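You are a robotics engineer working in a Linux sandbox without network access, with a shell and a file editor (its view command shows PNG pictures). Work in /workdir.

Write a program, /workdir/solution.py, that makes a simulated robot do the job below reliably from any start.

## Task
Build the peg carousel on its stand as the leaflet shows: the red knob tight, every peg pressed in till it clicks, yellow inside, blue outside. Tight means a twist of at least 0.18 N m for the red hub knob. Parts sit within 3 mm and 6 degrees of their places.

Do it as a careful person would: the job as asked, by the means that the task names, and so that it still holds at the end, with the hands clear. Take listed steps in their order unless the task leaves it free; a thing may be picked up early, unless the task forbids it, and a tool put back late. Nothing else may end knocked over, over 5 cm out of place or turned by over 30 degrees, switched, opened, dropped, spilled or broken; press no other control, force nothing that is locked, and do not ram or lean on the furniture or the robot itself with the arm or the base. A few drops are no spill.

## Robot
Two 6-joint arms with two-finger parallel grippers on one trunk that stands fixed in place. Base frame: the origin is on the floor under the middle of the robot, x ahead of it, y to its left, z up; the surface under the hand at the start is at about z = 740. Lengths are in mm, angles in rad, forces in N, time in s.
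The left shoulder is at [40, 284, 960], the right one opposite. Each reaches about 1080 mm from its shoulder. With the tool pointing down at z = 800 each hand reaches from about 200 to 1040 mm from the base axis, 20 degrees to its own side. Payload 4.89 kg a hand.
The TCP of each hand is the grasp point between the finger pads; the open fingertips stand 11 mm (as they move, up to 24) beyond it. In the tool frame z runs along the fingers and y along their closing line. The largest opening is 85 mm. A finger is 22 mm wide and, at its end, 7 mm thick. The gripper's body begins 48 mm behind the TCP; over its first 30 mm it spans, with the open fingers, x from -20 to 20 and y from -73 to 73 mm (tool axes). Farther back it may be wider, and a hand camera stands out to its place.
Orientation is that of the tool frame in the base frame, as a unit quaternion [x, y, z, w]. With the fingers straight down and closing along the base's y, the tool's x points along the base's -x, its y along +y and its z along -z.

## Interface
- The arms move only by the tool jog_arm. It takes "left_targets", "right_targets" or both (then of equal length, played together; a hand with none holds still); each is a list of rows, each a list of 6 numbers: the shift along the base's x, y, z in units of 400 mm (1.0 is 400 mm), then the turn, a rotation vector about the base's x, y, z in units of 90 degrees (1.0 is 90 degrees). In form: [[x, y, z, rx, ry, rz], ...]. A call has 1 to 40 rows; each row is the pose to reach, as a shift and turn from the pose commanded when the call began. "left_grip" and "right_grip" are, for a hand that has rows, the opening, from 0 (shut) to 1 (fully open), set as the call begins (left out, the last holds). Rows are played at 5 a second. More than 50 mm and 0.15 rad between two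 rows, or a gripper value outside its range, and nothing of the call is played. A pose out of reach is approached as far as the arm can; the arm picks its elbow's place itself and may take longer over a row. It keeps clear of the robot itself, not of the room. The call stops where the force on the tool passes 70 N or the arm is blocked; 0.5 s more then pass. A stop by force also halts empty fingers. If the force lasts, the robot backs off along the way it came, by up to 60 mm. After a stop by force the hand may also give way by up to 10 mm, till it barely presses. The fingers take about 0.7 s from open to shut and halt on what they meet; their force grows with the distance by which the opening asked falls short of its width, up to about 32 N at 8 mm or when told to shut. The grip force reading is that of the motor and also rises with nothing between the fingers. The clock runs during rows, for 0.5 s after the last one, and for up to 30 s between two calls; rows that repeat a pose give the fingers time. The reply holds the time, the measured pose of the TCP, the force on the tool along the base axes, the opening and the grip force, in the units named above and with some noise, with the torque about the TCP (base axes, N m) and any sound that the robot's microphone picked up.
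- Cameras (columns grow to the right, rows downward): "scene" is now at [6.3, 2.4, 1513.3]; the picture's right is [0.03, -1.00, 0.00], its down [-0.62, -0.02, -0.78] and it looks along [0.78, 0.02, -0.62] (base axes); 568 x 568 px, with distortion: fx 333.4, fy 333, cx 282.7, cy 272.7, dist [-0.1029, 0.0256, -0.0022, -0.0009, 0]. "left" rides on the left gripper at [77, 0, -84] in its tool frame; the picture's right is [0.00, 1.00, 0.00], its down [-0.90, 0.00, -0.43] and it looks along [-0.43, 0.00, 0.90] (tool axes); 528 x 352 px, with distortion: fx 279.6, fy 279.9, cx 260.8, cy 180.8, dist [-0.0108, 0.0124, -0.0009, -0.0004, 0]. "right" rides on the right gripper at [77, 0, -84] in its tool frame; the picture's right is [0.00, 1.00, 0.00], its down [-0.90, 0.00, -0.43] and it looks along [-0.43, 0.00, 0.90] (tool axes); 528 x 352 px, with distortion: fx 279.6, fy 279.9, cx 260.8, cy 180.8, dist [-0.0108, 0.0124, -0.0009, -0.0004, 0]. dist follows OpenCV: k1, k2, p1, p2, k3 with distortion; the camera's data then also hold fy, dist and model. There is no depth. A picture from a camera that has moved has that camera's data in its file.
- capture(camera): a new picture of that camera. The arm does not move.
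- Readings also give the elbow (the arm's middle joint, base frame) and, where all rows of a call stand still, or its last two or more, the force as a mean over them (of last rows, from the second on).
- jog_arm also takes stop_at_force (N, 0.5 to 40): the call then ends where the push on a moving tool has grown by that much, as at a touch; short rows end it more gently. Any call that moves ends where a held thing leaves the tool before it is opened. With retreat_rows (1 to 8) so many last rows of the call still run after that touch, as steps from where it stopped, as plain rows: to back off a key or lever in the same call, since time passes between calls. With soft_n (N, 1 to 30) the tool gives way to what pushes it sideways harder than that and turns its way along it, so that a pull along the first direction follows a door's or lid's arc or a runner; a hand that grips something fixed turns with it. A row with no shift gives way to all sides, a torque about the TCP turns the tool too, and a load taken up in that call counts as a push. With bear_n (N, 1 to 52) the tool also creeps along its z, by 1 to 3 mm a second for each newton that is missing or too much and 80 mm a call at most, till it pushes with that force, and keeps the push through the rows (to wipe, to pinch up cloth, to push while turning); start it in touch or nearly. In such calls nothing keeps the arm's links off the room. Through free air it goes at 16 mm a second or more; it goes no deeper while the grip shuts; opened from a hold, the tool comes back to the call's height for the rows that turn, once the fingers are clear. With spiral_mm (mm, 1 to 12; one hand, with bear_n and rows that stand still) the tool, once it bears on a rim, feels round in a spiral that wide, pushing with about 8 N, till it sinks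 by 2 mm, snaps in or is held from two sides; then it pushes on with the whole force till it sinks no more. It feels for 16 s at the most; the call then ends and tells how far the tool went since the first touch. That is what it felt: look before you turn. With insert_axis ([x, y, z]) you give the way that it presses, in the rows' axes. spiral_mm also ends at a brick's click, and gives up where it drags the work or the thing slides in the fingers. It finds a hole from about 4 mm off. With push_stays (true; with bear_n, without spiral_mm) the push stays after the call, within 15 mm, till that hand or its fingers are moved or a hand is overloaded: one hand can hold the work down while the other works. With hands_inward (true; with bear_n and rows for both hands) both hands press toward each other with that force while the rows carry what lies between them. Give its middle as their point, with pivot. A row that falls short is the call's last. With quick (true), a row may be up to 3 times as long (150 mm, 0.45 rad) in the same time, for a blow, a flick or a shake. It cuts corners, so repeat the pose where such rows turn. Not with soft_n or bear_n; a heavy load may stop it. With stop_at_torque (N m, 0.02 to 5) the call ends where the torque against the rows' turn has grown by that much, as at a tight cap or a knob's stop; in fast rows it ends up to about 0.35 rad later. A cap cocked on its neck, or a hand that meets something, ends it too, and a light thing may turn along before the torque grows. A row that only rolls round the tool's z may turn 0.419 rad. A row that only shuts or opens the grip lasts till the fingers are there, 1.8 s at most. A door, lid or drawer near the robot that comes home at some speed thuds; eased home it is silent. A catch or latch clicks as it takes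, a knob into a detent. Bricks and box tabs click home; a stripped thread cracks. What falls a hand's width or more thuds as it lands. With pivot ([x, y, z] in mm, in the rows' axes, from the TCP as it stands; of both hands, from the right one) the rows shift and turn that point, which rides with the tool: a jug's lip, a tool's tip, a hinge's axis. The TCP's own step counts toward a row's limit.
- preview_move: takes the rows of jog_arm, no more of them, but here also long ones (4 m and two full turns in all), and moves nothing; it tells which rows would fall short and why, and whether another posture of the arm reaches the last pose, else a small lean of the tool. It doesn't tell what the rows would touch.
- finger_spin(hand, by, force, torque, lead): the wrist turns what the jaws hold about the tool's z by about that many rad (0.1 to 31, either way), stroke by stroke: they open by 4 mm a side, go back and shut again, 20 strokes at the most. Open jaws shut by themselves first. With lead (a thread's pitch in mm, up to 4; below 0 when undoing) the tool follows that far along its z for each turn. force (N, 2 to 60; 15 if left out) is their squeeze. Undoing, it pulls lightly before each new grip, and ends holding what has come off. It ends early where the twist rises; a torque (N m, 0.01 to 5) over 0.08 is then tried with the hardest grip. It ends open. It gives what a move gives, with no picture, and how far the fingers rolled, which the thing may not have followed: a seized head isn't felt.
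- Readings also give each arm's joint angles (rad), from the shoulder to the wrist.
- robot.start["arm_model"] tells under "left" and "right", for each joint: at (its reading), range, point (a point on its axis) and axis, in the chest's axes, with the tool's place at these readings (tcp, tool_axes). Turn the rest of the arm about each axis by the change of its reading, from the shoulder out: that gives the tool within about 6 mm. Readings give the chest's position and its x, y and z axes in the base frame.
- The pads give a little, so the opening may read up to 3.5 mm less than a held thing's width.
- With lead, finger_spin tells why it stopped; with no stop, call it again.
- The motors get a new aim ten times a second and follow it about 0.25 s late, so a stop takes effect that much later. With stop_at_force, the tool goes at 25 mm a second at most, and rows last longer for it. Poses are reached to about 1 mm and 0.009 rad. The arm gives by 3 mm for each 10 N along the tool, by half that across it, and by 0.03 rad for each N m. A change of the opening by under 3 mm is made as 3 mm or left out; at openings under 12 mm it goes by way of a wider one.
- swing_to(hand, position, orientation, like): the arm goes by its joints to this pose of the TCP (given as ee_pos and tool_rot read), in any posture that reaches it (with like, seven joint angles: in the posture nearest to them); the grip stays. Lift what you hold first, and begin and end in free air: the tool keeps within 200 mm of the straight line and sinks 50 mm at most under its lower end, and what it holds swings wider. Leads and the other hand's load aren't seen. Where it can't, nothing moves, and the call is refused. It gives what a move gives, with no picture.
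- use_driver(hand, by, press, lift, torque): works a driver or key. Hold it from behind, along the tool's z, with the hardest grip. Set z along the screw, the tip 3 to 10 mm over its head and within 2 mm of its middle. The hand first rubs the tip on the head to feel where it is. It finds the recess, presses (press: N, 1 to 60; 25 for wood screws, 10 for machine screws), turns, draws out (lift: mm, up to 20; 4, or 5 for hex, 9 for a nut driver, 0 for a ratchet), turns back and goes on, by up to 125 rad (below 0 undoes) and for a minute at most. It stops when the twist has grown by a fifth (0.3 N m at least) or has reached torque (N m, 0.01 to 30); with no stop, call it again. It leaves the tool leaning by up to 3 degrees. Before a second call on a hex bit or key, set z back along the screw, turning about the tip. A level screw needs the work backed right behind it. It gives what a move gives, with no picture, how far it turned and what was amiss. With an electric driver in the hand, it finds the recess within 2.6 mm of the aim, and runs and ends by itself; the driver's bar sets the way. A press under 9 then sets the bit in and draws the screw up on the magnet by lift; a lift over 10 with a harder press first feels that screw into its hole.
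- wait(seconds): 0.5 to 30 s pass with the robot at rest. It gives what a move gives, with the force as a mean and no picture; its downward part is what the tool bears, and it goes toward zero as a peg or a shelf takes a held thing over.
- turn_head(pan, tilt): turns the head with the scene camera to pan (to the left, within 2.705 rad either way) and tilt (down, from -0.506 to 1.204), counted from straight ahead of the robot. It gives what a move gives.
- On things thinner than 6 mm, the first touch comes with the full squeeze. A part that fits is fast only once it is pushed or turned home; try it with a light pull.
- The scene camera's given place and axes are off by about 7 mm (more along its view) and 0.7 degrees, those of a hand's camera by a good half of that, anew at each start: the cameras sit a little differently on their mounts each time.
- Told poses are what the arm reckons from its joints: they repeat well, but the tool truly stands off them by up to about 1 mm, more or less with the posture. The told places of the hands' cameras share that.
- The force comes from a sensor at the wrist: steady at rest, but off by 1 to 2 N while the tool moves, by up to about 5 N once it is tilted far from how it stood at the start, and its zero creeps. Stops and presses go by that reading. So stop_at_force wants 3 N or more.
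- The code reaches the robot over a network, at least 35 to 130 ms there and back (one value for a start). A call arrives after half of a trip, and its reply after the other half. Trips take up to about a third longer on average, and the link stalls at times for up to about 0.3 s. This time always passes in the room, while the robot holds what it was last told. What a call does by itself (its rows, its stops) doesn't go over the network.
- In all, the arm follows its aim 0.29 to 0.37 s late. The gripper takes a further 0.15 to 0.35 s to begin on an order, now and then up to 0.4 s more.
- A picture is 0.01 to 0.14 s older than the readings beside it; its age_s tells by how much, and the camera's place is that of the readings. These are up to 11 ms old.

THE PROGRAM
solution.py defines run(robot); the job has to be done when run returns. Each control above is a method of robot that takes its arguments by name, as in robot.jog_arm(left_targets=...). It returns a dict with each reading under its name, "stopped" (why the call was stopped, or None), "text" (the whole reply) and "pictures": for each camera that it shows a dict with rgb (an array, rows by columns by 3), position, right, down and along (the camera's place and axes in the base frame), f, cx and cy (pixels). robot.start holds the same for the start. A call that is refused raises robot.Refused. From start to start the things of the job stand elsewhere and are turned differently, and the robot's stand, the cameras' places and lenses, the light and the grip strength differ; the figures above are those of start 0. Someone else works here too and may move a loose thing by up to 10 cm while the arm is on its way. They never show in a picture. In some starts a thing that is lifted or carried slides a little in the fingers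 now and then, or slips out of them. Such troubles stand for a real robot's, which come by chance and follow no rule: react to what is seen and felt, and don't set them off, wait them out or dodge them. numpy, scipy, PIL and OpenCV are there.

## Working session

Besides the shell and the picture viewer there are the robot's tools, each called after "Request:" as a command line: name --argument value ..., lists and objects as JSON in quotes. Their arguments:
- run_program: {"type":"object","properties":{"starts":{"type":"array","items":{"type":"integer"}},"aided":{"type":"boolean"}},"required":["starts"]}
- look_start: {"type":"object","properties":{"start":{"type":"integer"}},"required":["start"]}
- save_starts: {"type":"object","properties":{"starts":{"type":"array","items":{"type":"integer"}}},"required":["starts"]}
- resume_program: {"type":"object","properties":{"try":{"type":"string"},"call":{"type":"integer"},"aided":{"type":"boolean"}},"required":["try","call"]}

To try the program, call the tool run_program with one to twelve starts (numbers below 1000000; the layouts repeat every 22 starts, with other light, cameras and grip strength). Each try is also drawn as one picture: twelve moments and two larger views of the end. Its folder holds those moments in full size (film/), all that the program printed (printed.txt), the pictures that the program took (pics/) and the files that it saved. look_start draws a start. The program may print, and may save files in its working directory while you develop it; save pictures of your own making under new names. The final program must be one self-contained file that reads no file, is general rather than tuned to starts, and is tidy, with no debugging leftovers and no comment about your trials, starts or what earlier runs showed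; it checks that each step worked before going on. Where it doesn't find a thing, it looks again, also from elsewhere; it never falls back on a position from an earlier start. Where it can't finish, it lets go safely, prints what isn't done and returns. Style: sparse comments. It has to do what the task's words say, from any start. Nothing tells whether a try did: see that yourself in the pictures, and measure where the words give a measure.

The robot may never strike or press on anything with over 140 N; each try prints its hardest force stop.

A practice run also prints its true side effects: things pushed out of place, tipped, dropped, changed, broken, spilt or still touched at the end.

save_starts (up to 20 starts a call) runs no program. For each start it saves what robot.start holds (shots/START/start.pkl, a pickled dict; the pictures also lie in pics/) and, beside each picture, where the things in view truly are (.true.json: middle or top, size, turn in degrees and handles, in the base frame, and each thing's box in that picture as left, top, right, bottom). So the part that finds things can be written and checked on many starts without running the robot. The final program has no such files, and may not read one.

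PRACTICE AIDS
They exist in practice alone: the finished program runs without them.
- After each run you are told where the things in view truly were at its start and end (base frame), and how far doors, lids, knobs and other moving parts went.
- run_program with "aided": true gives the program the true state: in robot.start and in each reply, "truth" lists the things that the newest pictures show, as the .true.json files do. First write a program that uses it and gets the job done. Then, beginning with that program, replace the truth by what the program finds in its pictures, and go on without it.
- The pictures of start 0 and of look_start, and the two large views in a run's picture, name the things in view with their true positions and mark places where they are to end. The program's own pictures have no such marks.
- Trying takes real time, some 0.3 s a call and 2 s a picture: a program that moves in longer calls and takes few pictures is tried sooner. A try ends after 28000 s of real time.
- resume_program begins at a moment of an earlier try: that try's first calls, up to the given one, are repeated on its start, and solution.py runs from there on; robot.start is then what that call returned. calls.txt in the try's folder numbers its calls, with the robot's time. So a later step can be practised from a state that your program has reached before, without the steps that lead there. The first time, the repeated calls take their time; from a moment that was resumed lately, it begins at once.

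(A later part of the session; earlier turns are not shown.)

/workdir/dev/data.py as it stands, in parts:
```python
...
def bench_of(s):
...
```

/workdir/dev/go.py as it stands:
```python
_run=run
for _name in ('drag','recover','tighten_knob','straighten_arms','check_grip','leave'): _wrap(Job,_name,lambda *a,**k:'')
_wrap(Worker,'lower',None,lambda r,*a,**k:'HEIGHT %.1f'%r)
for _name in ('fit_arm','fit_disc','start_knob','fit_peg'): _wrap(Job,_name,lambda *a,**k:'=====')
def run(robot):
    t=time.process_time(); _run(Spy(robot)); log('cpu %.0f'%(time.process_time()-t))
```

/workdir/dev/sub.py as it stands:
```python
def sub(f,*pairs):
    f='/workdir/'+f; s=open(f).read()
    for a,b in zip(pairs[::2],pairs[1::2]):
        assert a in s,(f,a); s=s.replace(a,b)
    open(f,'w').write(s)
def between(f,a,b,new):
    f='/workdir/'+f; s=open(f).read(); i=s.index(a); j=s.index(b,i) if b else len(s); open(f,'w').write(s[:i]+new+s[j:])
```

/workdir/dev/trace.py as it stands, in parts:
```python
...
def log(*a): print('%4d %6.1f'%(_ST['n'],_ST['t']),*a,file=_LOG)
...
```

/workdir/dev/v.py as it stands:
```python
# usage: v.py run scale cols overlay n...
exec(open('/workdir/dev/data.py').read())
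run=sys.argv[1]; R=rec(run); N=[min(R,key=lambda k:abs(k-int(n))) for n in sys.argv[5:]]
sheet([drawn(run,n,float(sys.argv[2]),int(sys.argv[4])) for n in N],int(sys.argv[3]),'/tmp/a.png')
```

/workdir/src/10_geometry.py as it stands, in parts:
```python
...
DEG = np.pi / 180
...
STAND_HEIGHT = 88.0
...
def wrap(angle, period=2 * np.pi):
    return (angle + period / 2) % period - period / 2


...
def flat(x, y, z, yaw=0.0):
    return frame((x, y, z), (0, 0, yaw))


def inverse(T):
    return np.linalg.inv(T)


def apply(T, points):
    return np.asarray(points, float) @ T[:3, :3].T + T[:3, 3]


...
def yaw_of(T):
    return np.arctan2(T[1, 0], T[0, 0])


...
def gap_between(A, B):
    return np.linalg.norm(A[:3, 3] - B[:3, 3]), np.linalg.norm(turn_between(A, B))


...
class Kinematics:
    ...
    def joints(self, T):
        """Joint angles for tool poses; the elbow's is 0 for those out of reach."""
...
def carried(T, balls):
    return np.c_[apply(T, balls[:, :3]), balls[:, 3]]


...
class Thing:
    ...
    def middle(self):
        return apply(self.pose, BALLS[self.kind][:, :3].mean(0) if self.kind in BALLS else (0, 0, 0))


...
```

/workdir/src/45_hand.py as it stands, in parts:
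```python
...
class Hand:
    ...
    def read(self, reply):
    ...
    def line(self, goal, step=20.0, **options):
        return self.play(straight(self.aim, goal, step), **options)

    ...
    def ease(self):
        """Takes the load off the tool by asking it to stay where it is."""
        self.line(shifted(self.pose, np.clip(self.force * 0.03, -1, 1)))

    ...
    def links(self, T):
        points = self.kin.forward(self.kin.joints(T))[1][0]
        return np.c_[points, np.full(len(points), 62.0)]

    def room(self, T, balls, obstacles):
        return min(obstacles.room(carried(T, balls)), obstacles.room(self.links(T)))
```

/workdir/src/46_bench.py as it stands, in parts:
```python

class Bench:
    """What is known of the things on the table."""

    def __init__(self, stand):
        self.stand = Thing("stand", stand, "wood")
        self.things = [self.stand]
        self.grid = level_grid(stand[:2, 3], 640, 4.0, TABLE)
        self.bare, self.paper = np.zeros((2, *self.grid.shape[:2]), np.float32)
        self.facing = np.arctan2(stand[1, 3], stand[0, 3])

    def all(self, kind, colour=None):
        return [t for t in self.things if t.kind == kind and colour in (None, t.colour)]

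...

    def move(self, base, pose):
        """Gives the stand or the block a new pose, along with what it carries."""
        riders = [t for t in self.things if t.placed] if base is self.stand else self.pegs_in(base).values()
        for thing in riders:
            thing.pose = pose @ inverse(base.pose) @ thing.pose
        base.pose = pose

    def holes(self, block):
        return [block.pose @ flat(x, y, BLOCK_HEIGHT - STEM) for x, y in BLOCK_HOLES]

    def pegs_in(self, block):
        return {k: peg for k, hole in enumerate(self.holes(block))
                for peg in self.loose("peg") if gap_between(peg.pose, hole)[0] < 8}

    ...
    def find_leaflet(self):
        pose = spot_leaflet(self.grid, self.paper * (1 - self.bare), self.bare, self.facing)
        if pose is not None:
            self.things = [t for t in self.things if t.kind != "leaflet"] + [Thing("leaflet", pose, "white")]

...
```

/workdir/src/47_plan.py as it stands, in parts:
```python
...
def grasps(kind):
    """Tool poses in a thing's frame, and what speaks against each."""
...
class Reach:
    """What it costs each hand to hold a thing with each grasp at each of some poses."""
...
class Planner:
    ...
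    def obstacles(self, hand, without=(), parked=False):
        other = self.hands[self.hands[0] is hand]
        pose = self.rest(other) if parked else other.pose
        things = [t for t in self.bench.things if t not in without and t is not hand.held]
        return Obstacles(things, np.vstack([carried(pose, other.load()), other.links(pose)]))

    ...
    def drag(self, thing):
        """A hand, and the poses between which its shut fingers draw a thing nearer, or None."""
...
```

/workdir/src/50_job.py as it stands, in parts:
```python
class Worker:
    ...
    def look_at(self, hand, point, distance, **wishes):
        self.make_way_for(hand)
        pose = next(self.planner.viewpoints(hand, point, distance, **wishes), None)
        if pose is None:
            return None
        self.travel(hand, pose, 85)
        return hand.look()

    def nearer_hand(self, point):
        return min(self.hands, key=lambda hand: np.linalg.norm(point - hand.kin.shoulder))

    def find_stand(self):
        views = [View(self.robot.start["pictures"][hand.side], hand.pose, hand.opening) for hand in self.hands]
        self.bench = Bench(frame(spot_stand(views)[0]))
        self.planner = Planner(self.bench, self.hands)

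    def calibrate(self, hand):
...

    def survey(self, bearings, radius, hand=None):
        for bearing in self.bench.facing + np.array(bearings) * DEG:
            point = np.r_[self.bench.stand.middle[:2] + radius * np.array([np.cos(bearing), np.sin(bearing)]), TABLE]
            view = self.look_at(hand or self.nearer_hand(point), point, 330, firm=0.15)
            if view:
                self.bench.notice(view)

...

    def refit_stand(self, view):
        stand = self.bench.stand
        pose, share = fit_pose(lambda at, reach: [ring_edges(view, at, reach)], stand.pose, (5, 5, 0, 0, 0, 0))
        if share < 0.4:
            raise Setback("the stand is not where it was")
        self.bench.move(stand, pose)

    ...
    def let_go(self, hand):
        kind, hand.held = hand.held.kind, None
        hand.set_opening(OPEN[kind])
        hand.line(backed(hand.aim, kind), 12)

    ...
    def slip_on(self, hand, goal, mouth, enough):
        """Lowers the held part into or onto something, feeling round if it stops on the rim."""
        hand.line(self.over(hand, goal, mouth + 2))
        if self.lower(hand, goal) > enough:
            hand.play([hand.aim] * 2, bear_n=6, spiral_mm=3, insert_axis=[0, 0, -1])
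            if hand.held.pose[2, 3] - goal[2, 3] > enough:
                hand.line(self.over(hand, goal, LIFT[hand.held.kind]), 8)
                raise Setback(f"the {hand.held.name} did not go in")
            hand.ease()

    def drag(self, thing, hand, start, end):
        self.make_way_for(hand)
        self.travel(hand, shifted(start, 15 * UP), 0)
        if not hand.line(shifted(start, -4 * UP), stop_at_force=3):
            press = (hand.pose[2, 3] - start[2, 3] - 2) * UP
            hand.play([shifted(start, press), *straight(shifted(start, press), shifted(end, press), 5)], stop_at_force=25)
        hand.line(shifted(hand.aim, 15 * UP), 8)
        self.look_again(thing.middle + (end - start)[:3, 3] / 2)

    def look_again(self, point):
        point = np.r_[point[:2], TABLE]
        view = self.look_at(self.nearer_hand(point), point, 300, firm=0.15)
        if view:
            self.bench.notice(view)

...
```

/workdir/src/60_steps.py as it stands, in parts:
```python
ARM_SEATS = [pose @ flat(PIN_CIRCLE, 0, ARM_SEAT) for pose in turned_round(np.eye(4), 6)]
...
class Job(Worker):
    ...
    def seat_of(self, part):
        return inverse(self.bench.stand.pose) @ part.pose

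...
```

View /tmp/a.png

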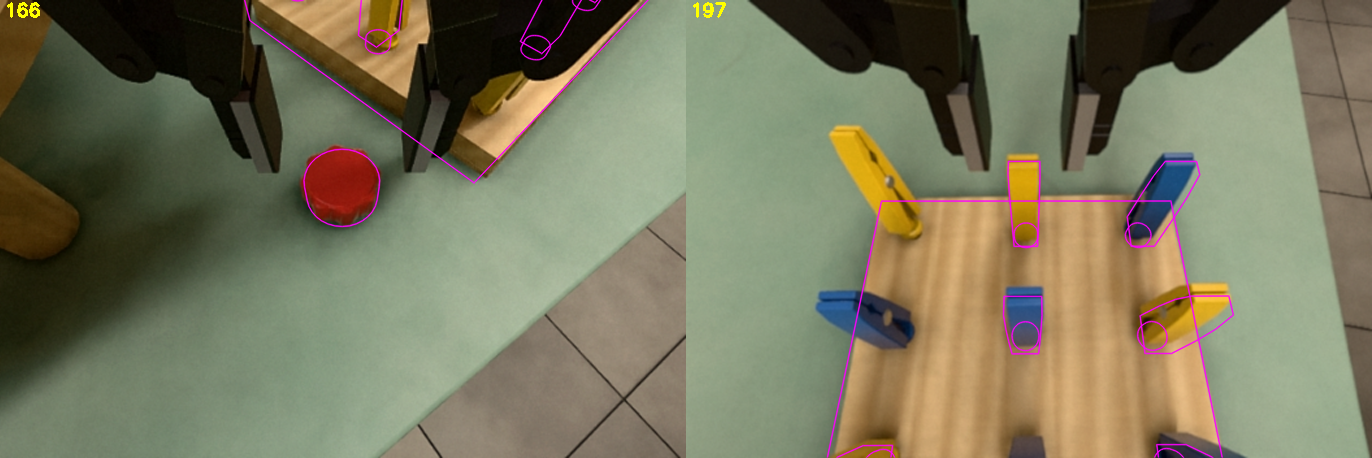

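```bash
cd /workdir && cat > dev/t8.py <<'E'
exec(open('dev/data.py').read())
def fill(B):
    blk=B.all('block')[0]; K=B.pegs_in(blk)
    for k,h in enumerate(B.holes(blk)):
        if k not in K: B.things.append(Thing('peg',h,'yellow' if len(B.all('peg','yellow'))<6 else 'blue'))
B,P,V=bench_of(5); fill(B); B.things.remove(B.all('disc')[0]); t=B.all('knob')[0]; R=Reach(P,t,[t.pose]); h=P.hands[1]
for g in np.nonzero(np.isfinite(R.cost[1,0]))[0]:
    T=R.tools[0,g]; print(np.arcsin(R.grasps[g,2,0]).round(2)/-DEG,h.kin.joints(T),[ (R.obstacles[1].room(carried(S,R.balls)).round(),np.round(R.obstacles[1].room(h.links(S)))) for S in R.stages[:2,0,g]])
def dd(P,t):
    t0=time.time(); w=P.drag(t)
    print(t.kind,t.middle,w and (w[0].side,'lean %.0f'%(np.arcsin(w[1][2,0])/-DEG),w[1][:3,3],w[2][:3,3],w[0].kin.joints(w[1])),'%.1fs'%(time.time()-t0))
dd(P,t)
for s in (1,3,9,14,18):
    B,P,V=bench_of(s); fill(B); t=max(B.all('arm'),key=lambda t:t.middle[0]); B.things=[x for x in B.things if x is t or x.kind!='arm']; dd(P,t)
B,P,V=bench_of(7); t=min(B.all('peg'),key=lambda t:np.linalg.norm(t.middle-B.stand.middle)); R=Reach(P,t,[t.pose]); h=P.hands[1]
o=[(min(R.obstacles[1].room(carried(S,R.balls)) for S in R.stages[:,0,g]),g) for g in np.nonzero(np.isfinite(R.cost[1,0]))[0]]
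for r,g in sorted(o)[::-1][:6]: print(r,np.arcsin(R.grasps[g,2,0])/-DEG,R.grasps[g,:3,3],R.tools[0,g][:3,2])
E
python3 dev/t8.py 2>&1 | sed 's/np.float64//g'
```

```text
-55.00394833255903 [0.12 1.51 0.49 2.92 1.26 2.91] [((-2.0), (-47.0)), ((-17.0), (-27.0))]
-55.00394833255903 [0.08 1.55 0.39 2.8  1.07 2.75] [((7.0), (-51.0)), ((3.0), (-20.0))]
-49.84732817638162 [0.13 1.49 0.45 2.78 1.28 2.89] [((7.0), (-33.0)), ((-4.0), (-0.0))]
-49.84732817638162 [0.09 1.53 0.36 2.66 1.11 2.71] [((7.0), (-26.0)), ((12.0), (2.0))]
-45.26366581533504 [0.13 1.5  0.39 2.63 1.31 2.87] [((7.0), (-12.0)), ((8.0), (21.0))]
45.26366581533504 [0.21 1.52 0.34 2.64 1.64 0.07] [((-27.0), (-14.0)), ((-9.0), (16.0))]
45.26366581533504 [ 0.17  1.49  0.4   2.67  1.47 -0.1 ] [((-7.0), (-12.0)), ((-22.0), (17.0))]
45.26366581533504 [ 0.13  1.5   0.39  2.63  1.31 -0.27] [((-1.0), (-12.0)), ((-17.0), (21.0))]
49.84732817638162 [0.22 1.52 0.41 2.8  1.65 0.06] [((-29.0), (-36.0)), ((-2.0), (-6.0))]
49.84732817638162 [ 0.17  1.49  0.47  2.82  1.46 -0.09] [((-14.0), (-35.0)), ((-17.0), (-6.0))]
49.84732817638162 [ 0.13  1.49  0.45  2.78  1.28 -0.25] [((-11.0), (-33.0)), ((-13.0), (-0.0))]
49.84732817638162 [ 0.09  1.53  0.36  2.66  1.11 -0.43] [((2.0), (-26.0)), ((-4.0), (2.0))]
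knob [1061.29  -82.37  749.  ] ('right', 'lean 45', array([1054.18,  -85.27,  782.75]), array([1035.95, -158.02,  782.75]), array([ 0.12,  1.49,  0.37,  2.58,  1.25, -0.34])) 0.3s
arm [1025.06   36.7   748.05] ('left', 'lean 35', array([1003.15,   -5.53,  777.97]), array([934.79,  25.32, 777.97]), array([ 0.27,  1.45,  0.35,  2.41,  1.48, -0.12])) 0.5s
arm [1041.2   226.95  748.05] ('left', 'lean 25', array([1052.97,  274.17,  778.4 ]), array([978.77, 285.07, 778.4 ]), array([-0.  ,  1.38,  0.4 ,  2.22,  1.51, -0.14])) 0.5s
arm [1015.1    62.91  748.05] ('left', 'lean 30', array([1032.77,  108.06,  778.28]), array([961.36, 130.96, 778.28]), array([ 0.16,  1.43,  0.36,  2.3 ,  1.5 , -0.13])) 0.5s
arm [1042.94  149.44  748.05] ('left', 'lean 30', array([1051.1 ,  197.26,  778.28]), array([977.93, 213.7 , 778.28]), array([ 0.07,  1.39,  0.43,  2.34,  1.5 , -0.13])) 0.5s
arm [1043.45  167.64  748.05] ('left', 'lean 25', array([1041.65,  215.56,  778.4 ]), array([968.22, 230.86, 778.4 ]), array([ 0.06,  1.38,  0.41,  2.22,  1.51, -0.14])) 0.5s
-5.775017918459395 -45.0 [ 9.33  0.   68.89] [-0.37  0.6  -0.71]
-5.95165373620996 40.000000000000014 [ 9.6  -0.   69.61] [-0.33  0.55 -0.77]
-5.95165373620996 -39.99999999999999 [ 9.6   0.   69.61] [-0.33  0.55 -0.77]
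-6.085420950228081 -45.0 [ 9.33  0.   79.89] [-0.37  0.6  -0.71]
-6.400123713565478 20.000000000000007 [ 4.55 -0.   70.5 ] [-0.18  0.29 -0.94]
-6.400123713565478 -19.999999999999996 [ 4.55  0.   70.5 ] [-0.18  0.29 -0.94]
```

```bash
cd /workdir && grep " pick " runs/010_start0/log.txt | head -6 | cut -c1-90; python3 - <<'E'
import sys; sys.path.insert(0,'dev')
from sub import *
sub('src/46_bench.py','''

class Bench:''','''

STOCK = {("arm", "white"): 6, ("disc", "teal"): 1, ("knob", "red"): 1, ("peg", "yellow"): 6, ("peg", "blue"): 6}


class Bench:''','''    def move(self, base''','''    def missing(self):
        return [kind for (kind, colour), count in STOCK.items() if len(self.all(kind, colour)) < count]

    def move(self, base''')
between('src/50_job.py','    def survey(','    def refit_stand','''    def around_stand(self, bearings, radius):
        angles = self.bench.facing + np.array(bearings) * DEG
        return [self.bench.stand.middle + (radius * np.cos(a), radius * np.sin(a), -STAND_HEIGHT) for a in angles]

    def get_bearings(self):
        self.find_stand()
        for hand, side in zip(self.hands[::-1], (-1, 1)):
            self.calibrate(hand)
            for point in self.around_stand(side * np.array([115, 85, 50]), 310):
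                self.look_again(point, hand)
        self.bench.find_leaflet()
        self.search()

    def search(self):
        """Looks round till every part is accounted for."""
        points = self.around_stand((-140, -100, -65, -30, 30, 65, 100, 140, 180), 270)
        points += self.around_stand((125, 95, 65, 40, -40, -65, -95, -125), 450)
        for block in self.bench.all("block") if "peg" in self.bench.missing() else ():
            points = list(apply(block.pose, ((0, 0, 0), (50, 50, 0), (-50, -50, 0)))) + points
        for point in points:
            if self.bench.missing():
                self.look_again(point)

''')
sub('src/50_job.py','def look_again(self, point):','def look_again(self, point, hand=None):','self.look_at(self.nearer_hand(point), point, 300, firm=0.15)','self.look_at(hand or self.nearer_hand(point), point, 320, firm=0.15)')
sub('src/60_steps.py','''        hand.ease()
        self.let_go(hand)
        if not clicked:
            print("NOCLICK")
        peg.pose, peg.placed = goal, True
''','''        hand.ease()
        true = self.bench.stand.pose @ min(ARM_SEATS, key=lambda seat: gap_between(seat, self.seat_of(arm))[0])
        swing = arm.pose @ flat(0, 0, 0, wrap(yaw_of(true) - yaw_of(arm.pose))) @ inverse(arm.pose)
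        hand.line(swing @ hand.aim, 3, stop_at_force=15)
        arm.pose, peg.pose, peg.placed = swing @ arm.pose, swing @ goal, True
        self.let_go(hand)
        if not clicked:
            print("NOCLICK")
''')
E
dev/mk.sh dev/trace.py dev/go.py
```

```text
  40   72.1 pick left white arm [719.87 329.16 740.  ] rpy[  0.    0.  -76.4] grasp [43.  
  55   96.9 pick left white arm [937.5  350.52 740.  ] rpy[  0.    0.  -83.6] grasp [43.  
  70  122.2 pick left white arm [856.83 380.86 740.  ] rpy[  0.    0.  -86.3] grasp [43.  
  84  143.9 pick left white arm [896.56 395.78 740.  ] rpy[  0.    0.  -88.9] grasp [43.  
  99  167.6 pick left white arm [814.96 412.42 740.  ] rpy[  0.    0.  -91.7] grasp [43.  
 115  196.4 pick left white arm [663.73 300.2  740.  ] rpy[   0.     0.  -108.5] grasp [39
1475 solution.py
```

Request:
run_program --starts '[1,3,5,8,12,16]'

```text
start 1: the program ran to its end; ended at 944 s after 493 calls; force stops 0; side effects: none; picture: runs/011_start1/film.png
truly, at the start (base frame, mm): carousel arm middle [734.0, 76.0, 748.0], turned -85.0 degrees; carousel arm middle [820.0, 138.0, 748.0], turned -103.0 degrees; carousel arm middle [849.0, 116.0, 748.0], turned -102.0 degrees; carousel arm middle [890.0, 99.0, 748.0], turned -102.0 degrees; carousel arm middle [1023.0, 35.0, 748.0], turned -115.0 degrees; carousel arm middle [962.0, 112.0, 748.0], turned -97.0 degrees; locking disc middle [975.0, -470.0, 748.0], turned -79.0 degrees; red hub knob middle [818.0, -499.0, 749.0], turned -85.0 degrees; yellow swivel peg middle [583.0, -440.0, 784.0], turned -78.0 degrees; yellow swivel peg middle [674.0, -580.0, 784.0], turned -78.0 degrees; yellow swivel peg middle [711.0, -466.0, 784.0], turned -78.0 degrees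; yellow swivel peg middle [604.0, -542.0, 784.0], turned -78.0 degrees; yellow swivel peg middle [641.0, -428.0, 784.0], turned -78.0 degrees; yellow swivel peg middle [733.0, -568.0, 784.0], turned -78.0 degrees; blue swivel peg middle [652.0, -479.0, 784.0], turned -78.0 degrees; blue swivel peg middle [593.0, -491.0, 784.0], turned -78.0 degrees
truly, at the end (base frame, mm): carousel arm middle [884.0, -158.0, 837.0], turned 19.0 degrees; carousel arm middle [818.0, -96.0, 837.0], turned 76.0 degrees; carousel arm middle [707.0, -213.0, 837.0], turned -163.0 degrees; carousel arm middle [727.0, -123.0, 837.0], turned 138.0 degrees; carousel arm middle [775.0, -277.0, 837.0], turned -103.0 degrees; carousel arm middle [864.0, -250.0, 837.0], turned -43.0 degrees; locking disc middle [796.0, -186.0, 853.0], turned -55.0 degrees; red hub knob middle [796.0, -186.0, 870.0], turned -88.0 degrees; yellow swivel peg middle [726.0, -122.0, 873.0], turned -43.0 degrees; yellow swivel peg middle [886.0, -157.0, 873.0], turned 17.0 degrees; yellow swivel peg middle [818.0, -94.0, 873.0], turned 77.0 degrees; yellow swivel peg middle [705.0, -214.0, 873.0], turned 17.0 degrees; yellow swivel peg middle [774.0, -279.0, 874.0], turned 76.0 degrees; yellow swivel peg middle [865.0, -251.0, 873.0], turned -45.0 degrees; blue swivel peg middle [943.0, -138.0, 873.0], turned 18.0 degrees; blue swivel peg middle [832.0, -36.0, 873.0], turned 76.0 degrees
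-4.5 -3.4 -2.6 -0.7 -3.5 -3.0 -1.6 0.3 1.1 2.3 1.9 1.2 done

start 3: the program ran to its end; ended at 758 s after 351 calls; force stops 0; side effects: none; picture: runs/011_start3/film.png
truly, at the start (base frame, mm): carousel arm middle [675.0, 180.0, 748.0], turned -128.0 degrees; carousel arm middle [776.0, 236.0, 748.0], turned -100.0 degrees; carousel arm middle [830.0, 253.0, 748.0], turned -90.0 degrees; carousel arm middle [874.0, 259.0, 748.0], turned -94.0 degrees; carousel arm middle [920.0, 307.0, 748.0], turned -96.0 degrees; carousel arm middle [1041.0, 225.0, 748.0], turned -102.0 degrees; locking disc middle [970.0, -241.0, 748.0], turned -107.0 degrees; red hub knob middle [1000.0, -347.0, 749.0], turned -115.0 degrees; yellow swivel peg middle [645.0, -264.0, 784.0], turned -55.0 degrees; yellow swivel peg middle [784.0, -357.0, 784.0], turned -55.0 degrees; yellow swivel peg middle [774.0, -238.0, 784.0], turned -55.0 degrees; yellow swivel peg middle [705.0, -349.0, 784.0], turned -55.0 degrees; yellow swivel peg middle [695.0, -230.0, 784.0], turned -55.0 degrees; yellow swivel peg middle [833.0, -323.0, 784.0], turned -55.0 degrees; blue swivel peg middle [724.0, -272.0, 784.0], turned -55.0 degrees; blue swivel peg middle [675.0, -307.0, 784.0], turned -55.0 degrees
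truly, at the end (base frame, mm): carousel arm middle [816.0, -118.0, 837.0], turned -95.0 degrees; carousel arm middle [745.0, 25.0, 837.0], turned 148.0 degrees; carousel arm middle [832.0, 68.0, 837.0], turned 85.0 degrees; carousel arm middle [741.0, -68.0, 837.0], turned -152.0 degrees; carousel arm middle [907.0, 17.0, 837.0], turned 27.0 degrees; carousel arm middle [901.0, -76.0, 837.0], turned -33.0 degrees; locking disc middle [824.0, -25.0, 853.0], turned -95.0 degrees; red hub knob middle [824.0, -25.0, 870.0], turned -110.0 degrees; yellow swivel peg middle [832.0, 69.0, 873.0], turned -92.0 degrees; yellow swivel peg middle [816.0, -119.0, 873.0], turned 88.0 degrees; yellow swivel peg middle [739.0, -69.0, 873.0], turned 27.0 degrees; yellow swivel peg middle [744.0, 26.0, 873.0], turned -33.0 degrees; yellow swivel peg middle [903.0, -77.0, 873.0], turned -33.0 degrees; blue swivel peg middle [803.0, -280.0, 784.0], turned -55.0 degrees; carousel hub middle [824.0, -25.0, 814.0], turned -94.0 degrees; carousel leaflet middle [1178.0, -127.0, 873.0], turned -97.0 degrees
-3.2 -4.4 -4.2 -1.9 -3.9 -1.9 Not finished: no yellow peg is within reach

start 5: the program ran to its end; ended at 1088 s after 542 calls; force stops 0; side effects: none; picture: runs/011_start5/film.png
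truly, at the start (base frame, mm): carousel arm middle [594.0, 396.0, 748.0], turned -68.0 degrees; carousel arm middle [661.0, 415.0, 748.0], turned -58.0 degrees; carousel arm middle [719.0, 464.0, 748.0], turned -84.0 degrees; carousel arm middle [778.0, 469.0, 748.0], turned -79.0 degrees; carousel arm middle [924.0, 466.0, 748.0], turned -56.0 degrees; carousel arm middle [822.0, 533.0, 748.0], turned -60.0 degrees; locking disc middle [997.0, 14.0, 748.0], turned -75.0 degrees; red hub knob middle [1061.0, -83.0, 749.0], turned -69.0 degrees; yellow swivel peg middle [802.0, -71.0, 784.0], turned -102.0 degrees; yellow swivel peg middle [829.0, -236.0, 784.0], turned -102.0 degrees; yellow swivel peg middle [909.0, -146.0, 784.0], turned -102.0 degrees; yellow swivel peg middle [781.0, -172.0, 784.0], turned -102.0 degrees; yellow swivel peg middle [861.0, -83.0, 784.0], turned -102.0 degrees; yellow swivel peg middle [888.0, -248.0, 784.0], turned -102.0 degrees; blue swivel peg middle [850.0, -134.0, 784.0], turned -102.0 degrees; blue swivel peg middle [792.0, -122.0, 784.0], turned -102.0 degrees
truly, at the end (base frame, mm): carousel arm middle [826.0, 90.0, 837.0], turned -77.0 degrees; carousel arm middle [895.0, 157.0, 837.0], turned -15.0 degrees; carousel arm middle [716.0, 209.0, 837.0], turned 163.0 degrees; carousel arm middle [738.0, 117.0, 837.0], turned -135.0 degrees; carousel arm middle [782.0, 272.0, 837.0], turned 105.0 degrees; carousel arm middle [873.0, 245.0, 837.0], turned 43.0 degrees; locking disc middle [805.0, 181.0, 853.0], turned -21.0 degrees; red hub knob middle [805.0, 182.0, 870.0], turned -49.0 degrees; yellow swivel peg middle [737.0, 116.0, 873.0], turned -136.0 degrees; yellow swivel peg middle [826.0, 88.0, 873.0], turned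 106.0 degrees; yellow swivel peg middle [874.0, 246.0, 873.0], turned -136.0 degrees; yellow swivel peg middle [897.0, 157.0, 873.0], turned -14.0 degrees; yellow swivel peg middle [714.0, 209.0, 873.0], turned 165.0 degrees; yellow swivel peg middle [782.0, 274.0, 873.0], turned -76.0 degrees; blue swivel peg middle [694.0, 73.0, 873.0], turned -136.0 degrees; blue swivel peg middle [749.0, -60.0, 747.0], turned 96.0 degrees
-3.3 -3.2 -3.9 -3.9 -3.5 -3.8 Not finished: no blue peg is within reach

start 8: the program ran to its end; ended at 920 s after 473 calls; force stops 0; side effects: none; picture: runs/011_start8/film.png
truly, at the start (base frame, mm): carousel arm middle [460.0, 513.0, 748.0], turned -56.0 degrees; carousel arm middle [484.0, 642.0, 748.0], turned -27.0 degrees; carousel arm middle [542.0, 696.0, 748.0], turned -57.0 degrees; carousel arm middle [568.0, 731.0, 748.0], turned -57.0 degrees; carousel arm middle [715.0, 732.0, 748.0], turned -55.0 degrees; carousel arm middle [671.0, 699.0, 748.0], turned -44.0 degrees; locking disc middle [924.0, 391.0, 748.0], turned -30.0 degrees; red hub knob middle [965.0, 266.0, 749.0], turned -37.0 degrees; yellow swivel peg middle [770.0, 180.0, 784.0], turned -52.0 degrees; yellow swivel peg middle [913.0, 95.0, 784.0], turned -52.0 degrees; yellow swivel peg middle [896.0, 214.0, 784.0], turned -52.0 degrees; yellow swivel peg middle [834.0, 99.0, 784.0], turned -52.0 degrees; yellow swivel peg middle [817.0, 218.0, 784.0], turned -52.0 degrees; yellow swivel peg middle [961.0, 132.0, 784.0], turned -52.0 degrees; blue swivel peg middle [849.0, 177.0, 784.0], turned -52.0 degrees; blue swivel peg middle [802.0, 140.0, 784.0], turned -52.0 degrees
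truly, at the end (base frame, mm): carousel arm middle [761.0, 381.0, 837.0], turned -56.0 degrees; carousel arm middle [803.0, 464.0, 837.0], turned 3.0 degrees; carousel arm middle [617.0, 453.0, 837.0], turned -176.0 degrees; carousel arm middle [667.0, 376.0, 837.0], turned -118.0 degrees; carousel arm middle [659.0, 536.0, 837.0], turned 124.0 degrees; carousel arm middle [752.0, 542.0, 837.0], turned 64.0 degrees; locking disc middle [710.0, 458.0, 853.0], turned -13.0 degrees; red hub knob middle [710.0, 459.0, 870.0], turned -33.0 degrees; yellow swivel peg middle [753.0, 544.0, 873.0], turned 64.0 degrees; yellow swivel peg middle [763.0, 380.0, 873.0], turned -56.0 degrees; yellow swivel peg middle [666.0, 375.0, 873.0], turned 64.0 degrees; yellow swivel peg middle [615.0, 452.0, 873.0], turned 4.0 degrees; yellow swivel peg middle [805.0, 464.0, 873.0], turned 3.0 degrees; yellow swivel peg middle [658.0, 538.0, 874.0], turned -58.0 degrees; blue swivel peg middle [639.0, 321.0, 873.0], turned 64.0 degrees; blue swivel peg middle [779.0, 598.0, 873.0], turned 64.0 degrees
-2.3 -3.2 -2.8 -3.3 -4.5 -4.2 0.0 0.0 0.0 0.0 0.0 -0.1 done

start 12: the program ran to its end; ended at 1095 s after 527 calls; force stops 0; side effects: none; picture: runs/011_start12/film.png
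truly, at the start (base frame, mm): carousel arm middle [714.0, 370.0, 748.0], turned -94.0 degrees; carousel arm middle [780.0, 333.0, 748.0], turned -85.0 degrees; carousel arm middle [818.0, 366.0, 748.0], turned -89.0 degrees; carousel arm middle [858.0, 356.0, 748.0], turned -89.0 degrees; carousel arm middle [1007.0, 269.0, 748.0], turned -74.0 degrees; carousel arm middle [925.0, 413.0, 748.0], turned -77.0 degrees; locking disc middle [1050.0, -172.0, 748.0], turned -55.0 degrees; red hub knob middle [946.0, -287.0, 749.0], turned -87.0 degrees; yellow swivel peg middle [717.0, -169.0, 784.0], turned -71.0 degrees; yellow swivel peg middle [823.0, -298.0, 784.0], turned -71.0 degrees; yellow swivel peg middle [847.0, -180.0, 784.0], turned -71.0 degrees; yellow swivel peg middle [750.0, -268.0, 784.0], turned -71.0 degrees; yellow swivel peg middle [773.0, -150.0, 784.0], turned -71.0 degrees; yellow swivel peg middle [880.0, -279.0, 784.0], turned -71.0 degrees; blue swivel peg middle [790.0, -199.0, 784.0], turned -71.0 degrees; blue swivel peg middle [733.0, -218.0, 784.0], turned -71.0 degrees
truly, at the end (base frame, mm): carousel arm middle [927.0, 112.0, 837.0], turned 35.0 degrees; carousel arm middle [773.0, 7.0, 837.0], turned -145.0 degrees; carousel arm middle [855.0, -34.0, 837.0], turned -87.0 degrees; carousel arm middle [767.0, 101.0, 837.0], turned 154.0 degrees; carousel arm middle [933.0, 17.0, 837.0], turned -27.0 degrees; carousel arm middle [844.0, 152.0, 837.0], turned 94.0 degrees; locking disc middle [850.0, 59.0, 853.0], turned -54.0 degrees; red hub knob middle [850.0, 59.0, 870.0], turned -112.0 degrees; yellow swivel peg middle [844.0, 154.0, 873.0], turned -87.0 degrees; yellow swivel peg middle [855.0, -36.0, 873.0], turned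 96.0 degrees; yellow swivel peg middle [765.0, 102.0, 873.0], turned -25.0 degrees; yellow swivel peg middle [929.0, 113.0, 874.0], turned 35.0 degrees; yellow swivel peg middle [772.0, 6.0, 873.0], turned 34.0 degrees; yellow swivel peg middle [934.0, 16.0, 873.0], turned -23.0 degrees; blue swivel peg middle [711.0, 128.0, 873.0], turned -27.0 degrees; blue swivel peg middle [840.0, 213.0, 873.0], turned -86.0 degrees
-3.2 -4.7 -4.6 -1.1 -3.5 -2.9 -3.7 -0.3 0.0 1.2 -0.2 0.0 done

start 16: the program ran to its end; ended at 831 s after 457 calls; force stops 0; side effects: none; picture: runs/011_start16/film.png
truly, at the start (base frame, mm): carousel arm middle [711.0, -73.0, 748.0], turned -112.0 degrees; carousel arm middle [756.0, -182.0, 748.0], turned -97.0 degrees; carousel arm middle [862.0, -148.0, 748.0], turned -119.0 degrees; carousel arm middle [903.0, -166.0, 748.0], turned -124.0 degrees; carousel arm middle [944.0, -181.0, 748.0], turned -124.0 degrees; carousel arm middle [937.0, -289.0, 748.0], turned -113.0 degrees; locking disc middle [704.0, -711.0, 748.0], turned -119.0 degrees; red hub knob middle [598.0, -755.0, 749.0], turned -110.0 degrees; yellow swivel peg middle [517.0, -504.0, 784.0], turned -135.0 degrees; yellow swivel peg middle [450.0, -657.0, 784.0], turned -135.0 degrees; yellow swivel peg middle [566.0, -626.0, 784.0], turned -135.0 degrees; yellow swivel peg middle [444.0, -578.0, 784.0], turned -135.0 degrees; yellow swivel peg middle [560.0, -546.0, 784.0], turned -135.0 degrees; yellow swivel peg middle [493.0, -699.0, 784.0], turned -135.0 degrees; blue swivel peg middle [523.0, -583.0, 784.0], turned -135.0 degrees; blue swivel peg middle [480.0, -541.0, 784.0], turned -135.0 degrees
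truly, at the end (base frame, mm): carousel arm middle [756.0, -341.0, 837.0], turned 60.0 degrees; carousel arm middle [802.0, -422.0, 837.0], turned 0.0 degrees; carousel arm middle [755.0, -501.0, 837.0], turned -60.0 degrees; carousel arm middle [664.0, -340.0, 837.0], turned 120.0 degrees; carousel arm middle [616.0, -420.0, 837.0], turned -180.0 degrees; carousel arm middle [662.0, -501.0, 837.0], turned -120.0 degrees; locking disc middle [709.0, -421.0, 853.0], turned -95.0 degrees; red hub knob middle [709.0, -420.0, 870.0], turned -108.0 degrees; yellow swivel peg middle [614.0, -420.0, 874.0], turned 179.0 degrees; yellow swivel peg middle [663.0, -338.0, 873.0], turned -60.0 degrees; yellow swivel peg middle [756.0, -503.0, 873.0], turned 120.0 degrees; yellow swivel peg middle [661.0, -503.0, 873.0], turned -120.0 degrees; yellow swivel peg middle [804.0, -422.0, 873.0], turned 179.0 degrees; yellow swivel peg middle [757.0, -339.0, 873.0], turned 60.0 degrees; blue swivel peg middle [554.0, -420.0, 874.0], turned -180.0 degrees; blue swivel peg middle [786.0, -555.0, 874.0], turned 120.0 degrees
-2.7 -2.7 -3.2 -3.3 -4.0 -3.5 0.1 0.0 0.0 0.0 0.0 -0.1 done
```

```bash
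cd /workdir && cat > dev/ev.sh <<'E'
#!/bin/bash
# notable events of runs
for d in "$@"; do echo "== $d"; grep -nE "SETBACK in (fit_|start_|tight|final)|drag|REFUSED|leant|heard: [^s]|left the|slid|slip|spiral|stopped|cpu|touch" $d/log.txt | grep -vE "FORCE$|torque asked" | cut -c1-${W:-230}; done
E
chmod +x dev/ev.sh; dev/ev.sh runs/011_*
```

```text
== runs/011_start1
163: 106  197.1 drag 
198: 128  234.8 drag 
206: 134  249.4 drag 
288: 184  338.7     jog_ r 2 {'bear_n': 6, 'spiral_mm': 3, 'insert_axis': [0, 0, -1]} p [794.0, -186.5, 897.1] F [-0.2, 0.4, -0.1] o 32.0 the right tool went since the first touch: [-1.5, 0.1, 0.3] | stopped in row 2 (right hand):
415: 261  627.8     jog_ r 2 {'bear_n': 6, 'spiral_mm': 3, 'insert_axis': [0, 0, -1]} p [868.6, -244.8, 908.7] F [-4.4, -4.3, 6.7] o 12.0 the right tool went since the first touch: [-0.5, 0.8, -4.8]
483: 309  698.1     jog_ r 2 {'bear_n': 6, 'spiral_mm': 3, 'insert_axis': [0, 0, -1]} p [815.6, -95.3, 910.7] F [-1.5, -0.2, 0.4] o 12.0 the right tool went since the first touch: [-1.3, -3.2, -1.8] | stopped in row 2 (right hand)
753: 493  943.7 cpu 16
== runs/011_start12
377: 231  583.6     jog_ r 2 {'bear_n': 6, 'spiral_mm': 3, 'insert_axis': [0, 0, -1]} p [766.8, 99.3, 907.9] F [-0.6, 0.9, 0.0] o 12.0 the right tool went since the first touch: [3.8, 4.2, -5.0] | stopped in row 2 (right hand): it
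414: 258  639.0     jog_ l 2 {'bear_n': 6, 'spiral_mm': 3, 'insert_axis': [0, 0, -1]} p [841.4, 154.2, 912.0] F [0.5, -0.1, 0.3] o 12.0 the left tool went since the first touch: [0.7, 2.5, -3.5] | stopped in row 2 (left hand): it 
453: 287  695.9     jog_ r 2 {'bear_n': 6, 'spiral_mm': 3, 'insert_axis': [0, 0, -1]} p [854.9, -38.3, 908.7] F [-0.5, 0.7, 0.8] o 12.0 the right tool went since the first touch: [-3.9, -1.2, -4.8] | stopped in row 2 (right hand):
526: 340  792.9     jog_ r 2 {'bear_n': 6, 'spiral_mm': 3, 'insert_axis': [0, 0, -1]} p [924.5, 19.2, 910.0] F [-0.4, 0.6, -0.4] o 12.0 the right tool went since the first touch: [-3.5, -4.7, -4.9] | stopped in row 2 (right hand):
705: 469  990.7     jog_ l 2 {'bear_n': 6, 'spiral_mm': 3, 'insert_axis': [0, 0, -1]} p [974.2, 146.1, 909.9] F [0.6, 1.9, -1.1] o 12.0 the left tool went since the first touch: [0.3, 7.1, -5.6] | stopped in row 2 (left hand): it 
763: 510 1075.3     jog_ l 2 {'bear_n': 6, 'spiral_mm': 3, 'insert_axis': [0, 0, -1]} p [980.6, -7.8, 910.2] F [-0.8, -1.4, 4.7] o 12.0 the left tool went since the first touch: [-1.4, -0.8, -5.1]
796: 527 1095.0 cpu 15
== runs/011_start16
262: 163  289.9     jog_ r 2 {'bear_n': 6, 'spiral_mm': 3, 'insert_axis': [0, 0, -1]} p [708.0, -420.8, 896.8] F [-0.1, -0.1, 0.9] o 31.5 the right tool went since the first touch: [-1.6, 0.2, -5.5] | stopped in row 2 (right hand)
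712: 457  831.1 cpu 13
== runs/011_start3
63:  47   80.7     jog_ l 22  p [831.5, 278.9, 868.1] F [-0.2, -0.3, -0.6] o 0.0 stopped in row 4 (left hand): the held thing left the tool; the commanded pose is now the measured one
65:  47   80.7 SETBACK in fit_arm the left hand was held up
119:  79  139.0     jog_ l 2 {'bear_n': 6, 'spiral_mm': 3, 'insert_axis': [0, 0, -1]} p [763.7, -55.5, 856.1] F [0.1, -0.9, 0.0] o 12.1 the left tool went since the first touch: [-1.7, 0.6, -4.3] | stopped in row 2 (left hand): it
176: 114  205.9     jog_ r 2 {'bear_n': 6, 'spiral_mm': 3, 'insert_axis': [0, 0, -1]} p [821.0, -91.5, 856.7] F [-0.6, -0.4, 0.6] o 12.1 the right tool went since the first touch: [-0.1, 0.6, -3.1] | stopped in row 2 (right hand):
213: 136  240.0 drag 
221: 142  256.9 drag 
321: 203  358.6     jog_ r 2 {'bear_n': 6, 'spiral_mm': 3, 'insert_axis': [0, 0, -1]} p [822.3, -26.4, 897.1] F [0.5, -0.6, 0.4] o 31.6 the right tool went since the first touch: [-1.9, -1.2, -5.5] | stopped in row 2 (right hand):
443: 275  637.9     jog_ r 2 {'bear_n': 6, 'spiral_mm': 3, 'insert_axis': [0, 0, -1]} p [819.6, -116.7, 908.7] F [0.1, -0.7, 0.5] o 12.1 the right tool went since the first touch: [-3.6, 4.2, -4.6] | stopped in row 2 (right hand):
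481: 303  696.1     jog_ l 2 {'bear_n': 6, 'spiral_mm': 3, 'insert_axis': [0, 0, -1]} p [828.1, 65.6, 907.6] F [-1.5, -1.3, 0.8] o 12.1 the left tool went since the first touch: [4.2, -3.6, -5.8] | stopped in row 2 (left hand): it
506: 323  724.3     jog_ r 22  p [710.7, -344.4, 941.7] F [-0.8, -0.2, 0.1] o 0.0 stopped in row 6 (right hand): the held thing left the tool; the commanded pose is now the measured one
508: 323  724.3 SETBACK in fit_peg the right hand was held up
550: 351  757.8 SETBACK in fit_peg no yellow peg is within reach
553: 351  757.8 SETBACK in fit_peg no yellow peg is within reach
556: 351  757.8 SETBACK in fit_peg no yellow peg is within reach
559: 351  757.8 SETBACK in fit_peg no yellow peg is within reach
562: 351  757.8 SETBACK in fit_peg no yellow peg is within reach
563: 351  757.8 cpu 14
== runs/011_start5
59:  43   82.4 SETBACK in fit_arm the white arm is not where it was
252: 155  269.0 drag 
306: 191  344.2     jog_ l 2 {'bear_n': 6, 'spiral_mm': 3, 'insert_axis': [0, 0, -1]} p [804.4, 180.5, 896.2] F [0.0, 0.6, 1.3] o 32.5 the left tool went since the first touch: [-1.4, 0.6, -5.5] | stopped in row 2 (left hand): it 
404: 249  614.1     jog_ r 2 {'bear_n': 6, 'spiral_mm': 3, 'insert_axis': [0, 0, -1]} p [714.6, 208.2, 910.1] F [-0.2, -0.7, -0.2] o 11.9 the right tool went since the first touch: [3.2, 3.3, -5.1] | stopped in row 2 (right hand):
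478: 303  710.8     jog_ r 2 {'bear_n': 6, 'spiral_mm': 3, 'insert_axis': [0, 0, -1]} p [828.3, 78.2, 910.0] F [-2.6, 1.3, -1.0] o 11.9 the right tool went since the first touch: [-4.9, -3.9, -5.0] | stopped in row 2 (right hand):
513: 328  762.2     jog_ r 2 {'bear_n': 6, 'spiral_mm': 3, 'insert_axis': [0, 0, -1]} p [870.3, 242.7, 910.3] F [-2.4, -2.4, 3.2] o 11.9 the right tool went since the first touch: [4.9, -1.1, -4.1]
600: 393  860.1     jog_ r 12  p [758.1, -37.3, 902.4] F [-0.7, -0.3, -0.4] o 0.0 stopped in row 8 (right hand): the held thing left the tool; the commanded pose is now the measured one
602: 393  860.1 SETBACK in fit_peg the right hand was held up
734: 483 1002.0     jog_ l 2 {'bear_n': 6, 'spiral_mm': 3, 'insert_axis': [0, 0, -1]} p [949.9, 141.9, 912.7] F [0.7, -2.8, 6.1] o 11.9 the left tool went since the first touch: [2.2, 4.2, -3.5]
812: 542 1088.2 SETBACK in fit_peg no blue peg is within reach
815: 542 1088.2 SETBACK in fit_peg no blue peg is within reach
818: 542 1088.2 SETBACK in fit_peg no blue peg is within reach
821: 542 1088.2 SETBACK in fit_peg no blue peg is within reach
824: 542 1088.2 SETBACK in fit_peg no blue peg is within reach
825: 542 1088.2 cpu 16
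== runs/011_start8
279: 172  302.6     jog_ l 2 {'bear_n': 6, 'spiral_mm': 3, 'insert_axis': [0, 0, -1]} p [708.8, 456.3, 896.8] F [-0.3, 0.1, 0.7] o 32.4 the left tool went since the first touch: [-2.0, -1.0, -5.5] | stopped in row 2 (left hand): i
440: 273  633.1     jog_ l 2 {'bear_n': 6, 'spiral_mm': 3, 'insert_axis': [0, 0, -1]} p [670.8, 374.9, 908.9] F [-0.4, -0.1, -0.4] o 11.9 the left tool went since the first touch: [-1.1, 5.0, -5.0] | stopped in row 2 (left hand): 
507: 320  710.7     jog_ l 2 {'bear_n': 6, 'spiral_mm': 3, 'insert_axis': [0, 0, -1]} p [652.7, 535.2, 911.7] F [4.5, -2.8, 3.6] o 11.9 the left tool went since the first touch: [-0.5, 0.6, -5.9]
673: 436  872.8     jog_ l 2 {'bear_n': 6, 'spiral_mm': 3, 'insert_axis': [0, 0, -1]} p [639.2, 320.1, 910.4] F [-0.2, 0.0, 1.3] o 11.9 the left tool went since the first touch: [-2.6, 1.9, -5.0] | stopped in row 2 (left hand): it
736: 473  920.4 cpu 14
```

```bash
cd /workdir && sed -n 332,392p runs/011_start12/log.txt | sed 's/ \+/ /g' | cut -c1-200; python3 dev/v.py 011_start12 1.3 2 1 228 255 284 337
```

```text
 201 527.7 jog_ r 22 p [775.0, 1.3, 937.1] F [-1.0, 0.1, -0.1] o 12.0 
 202 529.3 jog_ r 4 p [774.5, 0.8, 920.1] F [-0.9, 0.9, -0.4] o 12.0 
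 203 529.3 look right 
 203 529.3 fit_pose share 0.81 moved [ 0.59 -0.23 0. ] rpy[ 0. 0. -0.] 
 203 529.3 check_grip 
 203 529.3 fit_pose share 0.95 moved [-0.06 -0.34 0. ] rpy[-0. 0. 0.] 
 203 529.3 fit_pose share 0.96 moved [0.06 0.02 0. ] rpy[ 0. 0. -0.1] 
 204 530.4 jog_ r 1 p [775.0, -0.1, 915.0] F [-1.3, 0.8, -0.6] o 12.0 
 205 531.7 jog_ r 1 {'stop_at_force': 5} p [775.1, 0.1, 910.8] F [-0.7, 0.7, -0.5] o 12.0 stopped in row 1 (right hand): FORCE
 205 531.7 lower HEIGHT 7.5 
 206 532.6 jog_ r 1 p [775.1, 0.1, 911.0] F [-1.3, 0.6, 3.2] o 12.0 
 207 533.6 jog_ r 1 p [775.2, 0.2, 910.5] F [-1.6, 0.5, 6.3] o 12.0 
 208 534.5 jog_ r 1 p [775.4, 0.1, 910.1] F [-2.1, 0.3, 8.1] o 12.0 
 209 535.4 jog_ r 1 p [775.3, 0.4, 908.7] F [-2.7, 0.0, 10.0] o 12.0 
 210 536.4 jog_ r 1 p [775.3, 0.5, 908.5] F [-2.8, -0.3, 12.3] o 12.0 
 211 537.3 jog_ r 1 p [775.5, 0.3, 907.9] F [-3.4, -0.7, 15.6] o 12.0 
 212 538.2 jog_ r 1 p [775.5, 0.3, 907.4] F [-4.1, -0.9, 18.8] o 12.0 
 213 539.2 jog_ r 1 p [775.2, 0.4, 907.1] F [-4.5, -1.2, 21.1] o 12.0 
 214 540.1 jog_ r 1 p [775.5, 0.5, 903.0] F [-3.6, -0.7, 18.0] o 12.0 heard: snap
 215 541.9 jog_ r 1 p [775.7, 0.6, 903.5] F [-0.5, 0.8, -2.8] o 12.0 
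 216 543.0 jog_ r 2 {'stop_at_force': 15} p [772.6, 5.9, 903.7] F [1.4, 1.6, -3.1] o 12.0 
 217 545.2 jog_ r 1 {'right_grip': 0.28} p [772.5, 5.7, 903.7] F [-0.4, 0.4, -0.6] o 24.0 
 218 546.8 jog_ r 4 p [772.0, 5.5, 945.3] F [-1.2, 0.4, -0.4] o 24.0 
 218 546.8 fit_peg =====
 218 546.8 pick right yellow peg [ 847.17 -180.66 746. ] rpy[ 0. 0. -71.3] grasp [-0. 0. 68.2] rpy[180. 0. 180.]
 219 552.0 jog_ r 22 {'right_grip': 0.28} p [851.0, -179.7, 964.6] F [-1.3, 0.6, -0.7] o 23.5 
 220 553.8 jog_ r 5 {'right_grip': 0.28} p [847.0, -180.3, 856.8] F [-0.9, 0.7, -0.7] o 23.5 
 221 553.8 look right 
 221 553.8 fit_pose share 0.99 moved [-0.5 0.22 0. ] rpy[ 0. 0. -0.] 
 222 554.9 jog_ r 1 p [847.1, -180.4, 857.0] F [-1.1, 0.7, -0.4] o 24.0 
 223 557.3 jog_ r 3 {'stop_at_force': 8} p [847.2, -180.3, 814.8] F [-0.8, 0.7, 0.0] o 23.5 
 224 558.8 jog_ r 1 {'right_grip': 0.0} p [847.2, -180.3, 814.6] F [-1.0, 0.8, -0.2] o 12.0 
 225 558.8 look right 
 225 558.8 fit_pose share 0.97 moved [0.67 0.09 0. ] rpy[ 0. 0. -0.] 
 226 560.3 jog_ r 3 p [847.1, -180.1, 831.3] F [-0.9, 0.0, -0.6] o 12.0 
 226 560.3 offer [763.97 94.41 834.91] rpy[ 0. 0. -21.7]
 227 565.1 jog_ r 20 p [763.9, 94.7, 920.9] F [-1.0, 0.5, -0.3] o 12.0 
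 228 565.1 look right 
 228 565.1 fit_pose share 0.82 moved [-0.11 -0.05 0. ] rpy[ 0. 0. -0.] 
 228 565.1 check_grip 
 228 565.1 fit_pose share 0.95 moved [ 0.31 -0.28 0. ] rpy[0. 0. 0.] 
 228 565.1 fit_pose share 0.14 moved [0.33 0.08 0. ] rpy[0. 0. 0.7] 
 229 566.2 jog_ r 1 p [763.0, 95.4, 915.6] F [-1.1, 0.6, -0.3] o 12.0 
 230 567.5 jog_ r 1 {'stop_at_force': 5} p [763.1, 95.2, 912.8] F [-1.0, 0.5, 0.6] o 12.0 stopped in row 1 (right hand): FORCE
 230 567.5 lower HEIGHT 9.3 
 231 583.6 jog_ r 2 {'bear_n': 6, 'spiral_mm': 3, 'insert_axis': [0, 0, -1]} p [766.8, 99.3, 907.9] F [-0.6, 0.9, 0.0] o 12.0 the right tool went since the first touch: [3.8, 4.2, -5.0] | stopped in r
 232 584.5 jog_ r 1 p [766.7, 99.4, 907.9] F [-0.7, 0.5, -0.3] o 12.0 
 233 585.5 jog_ r 1 p [766.7, 99.4, 907.9] F [-1.2, 0.1, 3.5] o 12.0 
 234 586.4 jog_ r 1 p [766.6, 99.4, 907.9] F [-1.4, 0.3, 6.7] o 12.0 
 235 587.4 jog_ r 1 p [766.5, 99.3, 907.9] F [-1.9, -0.1, 10.1] o 12.0 
 236 588.3 jog_ r 1 p [766.5, 99.3, 907.4] F [-1.8, -0.2, 12.8] o 12.0 
 237 589.2 jog_ r 1 p [766.5, 99.3, 906.9] F [-2.7, -0.6, 14.9] o 12.0 
 238 590.2 jog_ r 1 p [766.4, 99.2, 906.4] F [-2.9, -0.7, 18.3] o 12.0 
 239 591.1 jog_ r 1 p [766.4, 99.1, 902.4] F [-2.7, -0.8, 15.6] o 12.0 heard: snap
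 240 592.0 jog_ r 1 p [766.6, 99.2, 902.5] F [-0.7, 0.3, 0.1] o 12.0 
 241 593.6 jog_ r 2 {'stop_at_force': 15} p [768.1, 103.7, 902.4] F [-3.2, -0.1, 0.2] o 12.0 
 242 594.9 jog_ r 1 {'right_grip': 0.28} p [769.2, 104.1, 902.4] F [-1.0, 0.8, -0.3] o 24.0 
 243 596.4 jog_ r 4 p [769.6, 104.5, 944.6] F [-0.7, 0.2, -0.6] o 24.0 
 243 596.4 fit_peg =====
 243 596.4 pick left yellow peg [ 716.83 -169.86 746. ] rpy[ 0. 0. -71.3] grasp [-0. 0. 68.2] rpy[180. 0. 180.]
 244 601.7 jog_ r 22 p [548.3, -526.5, 1143.0] F [-0.2, 0.6, -0.8] o 24.0 
```

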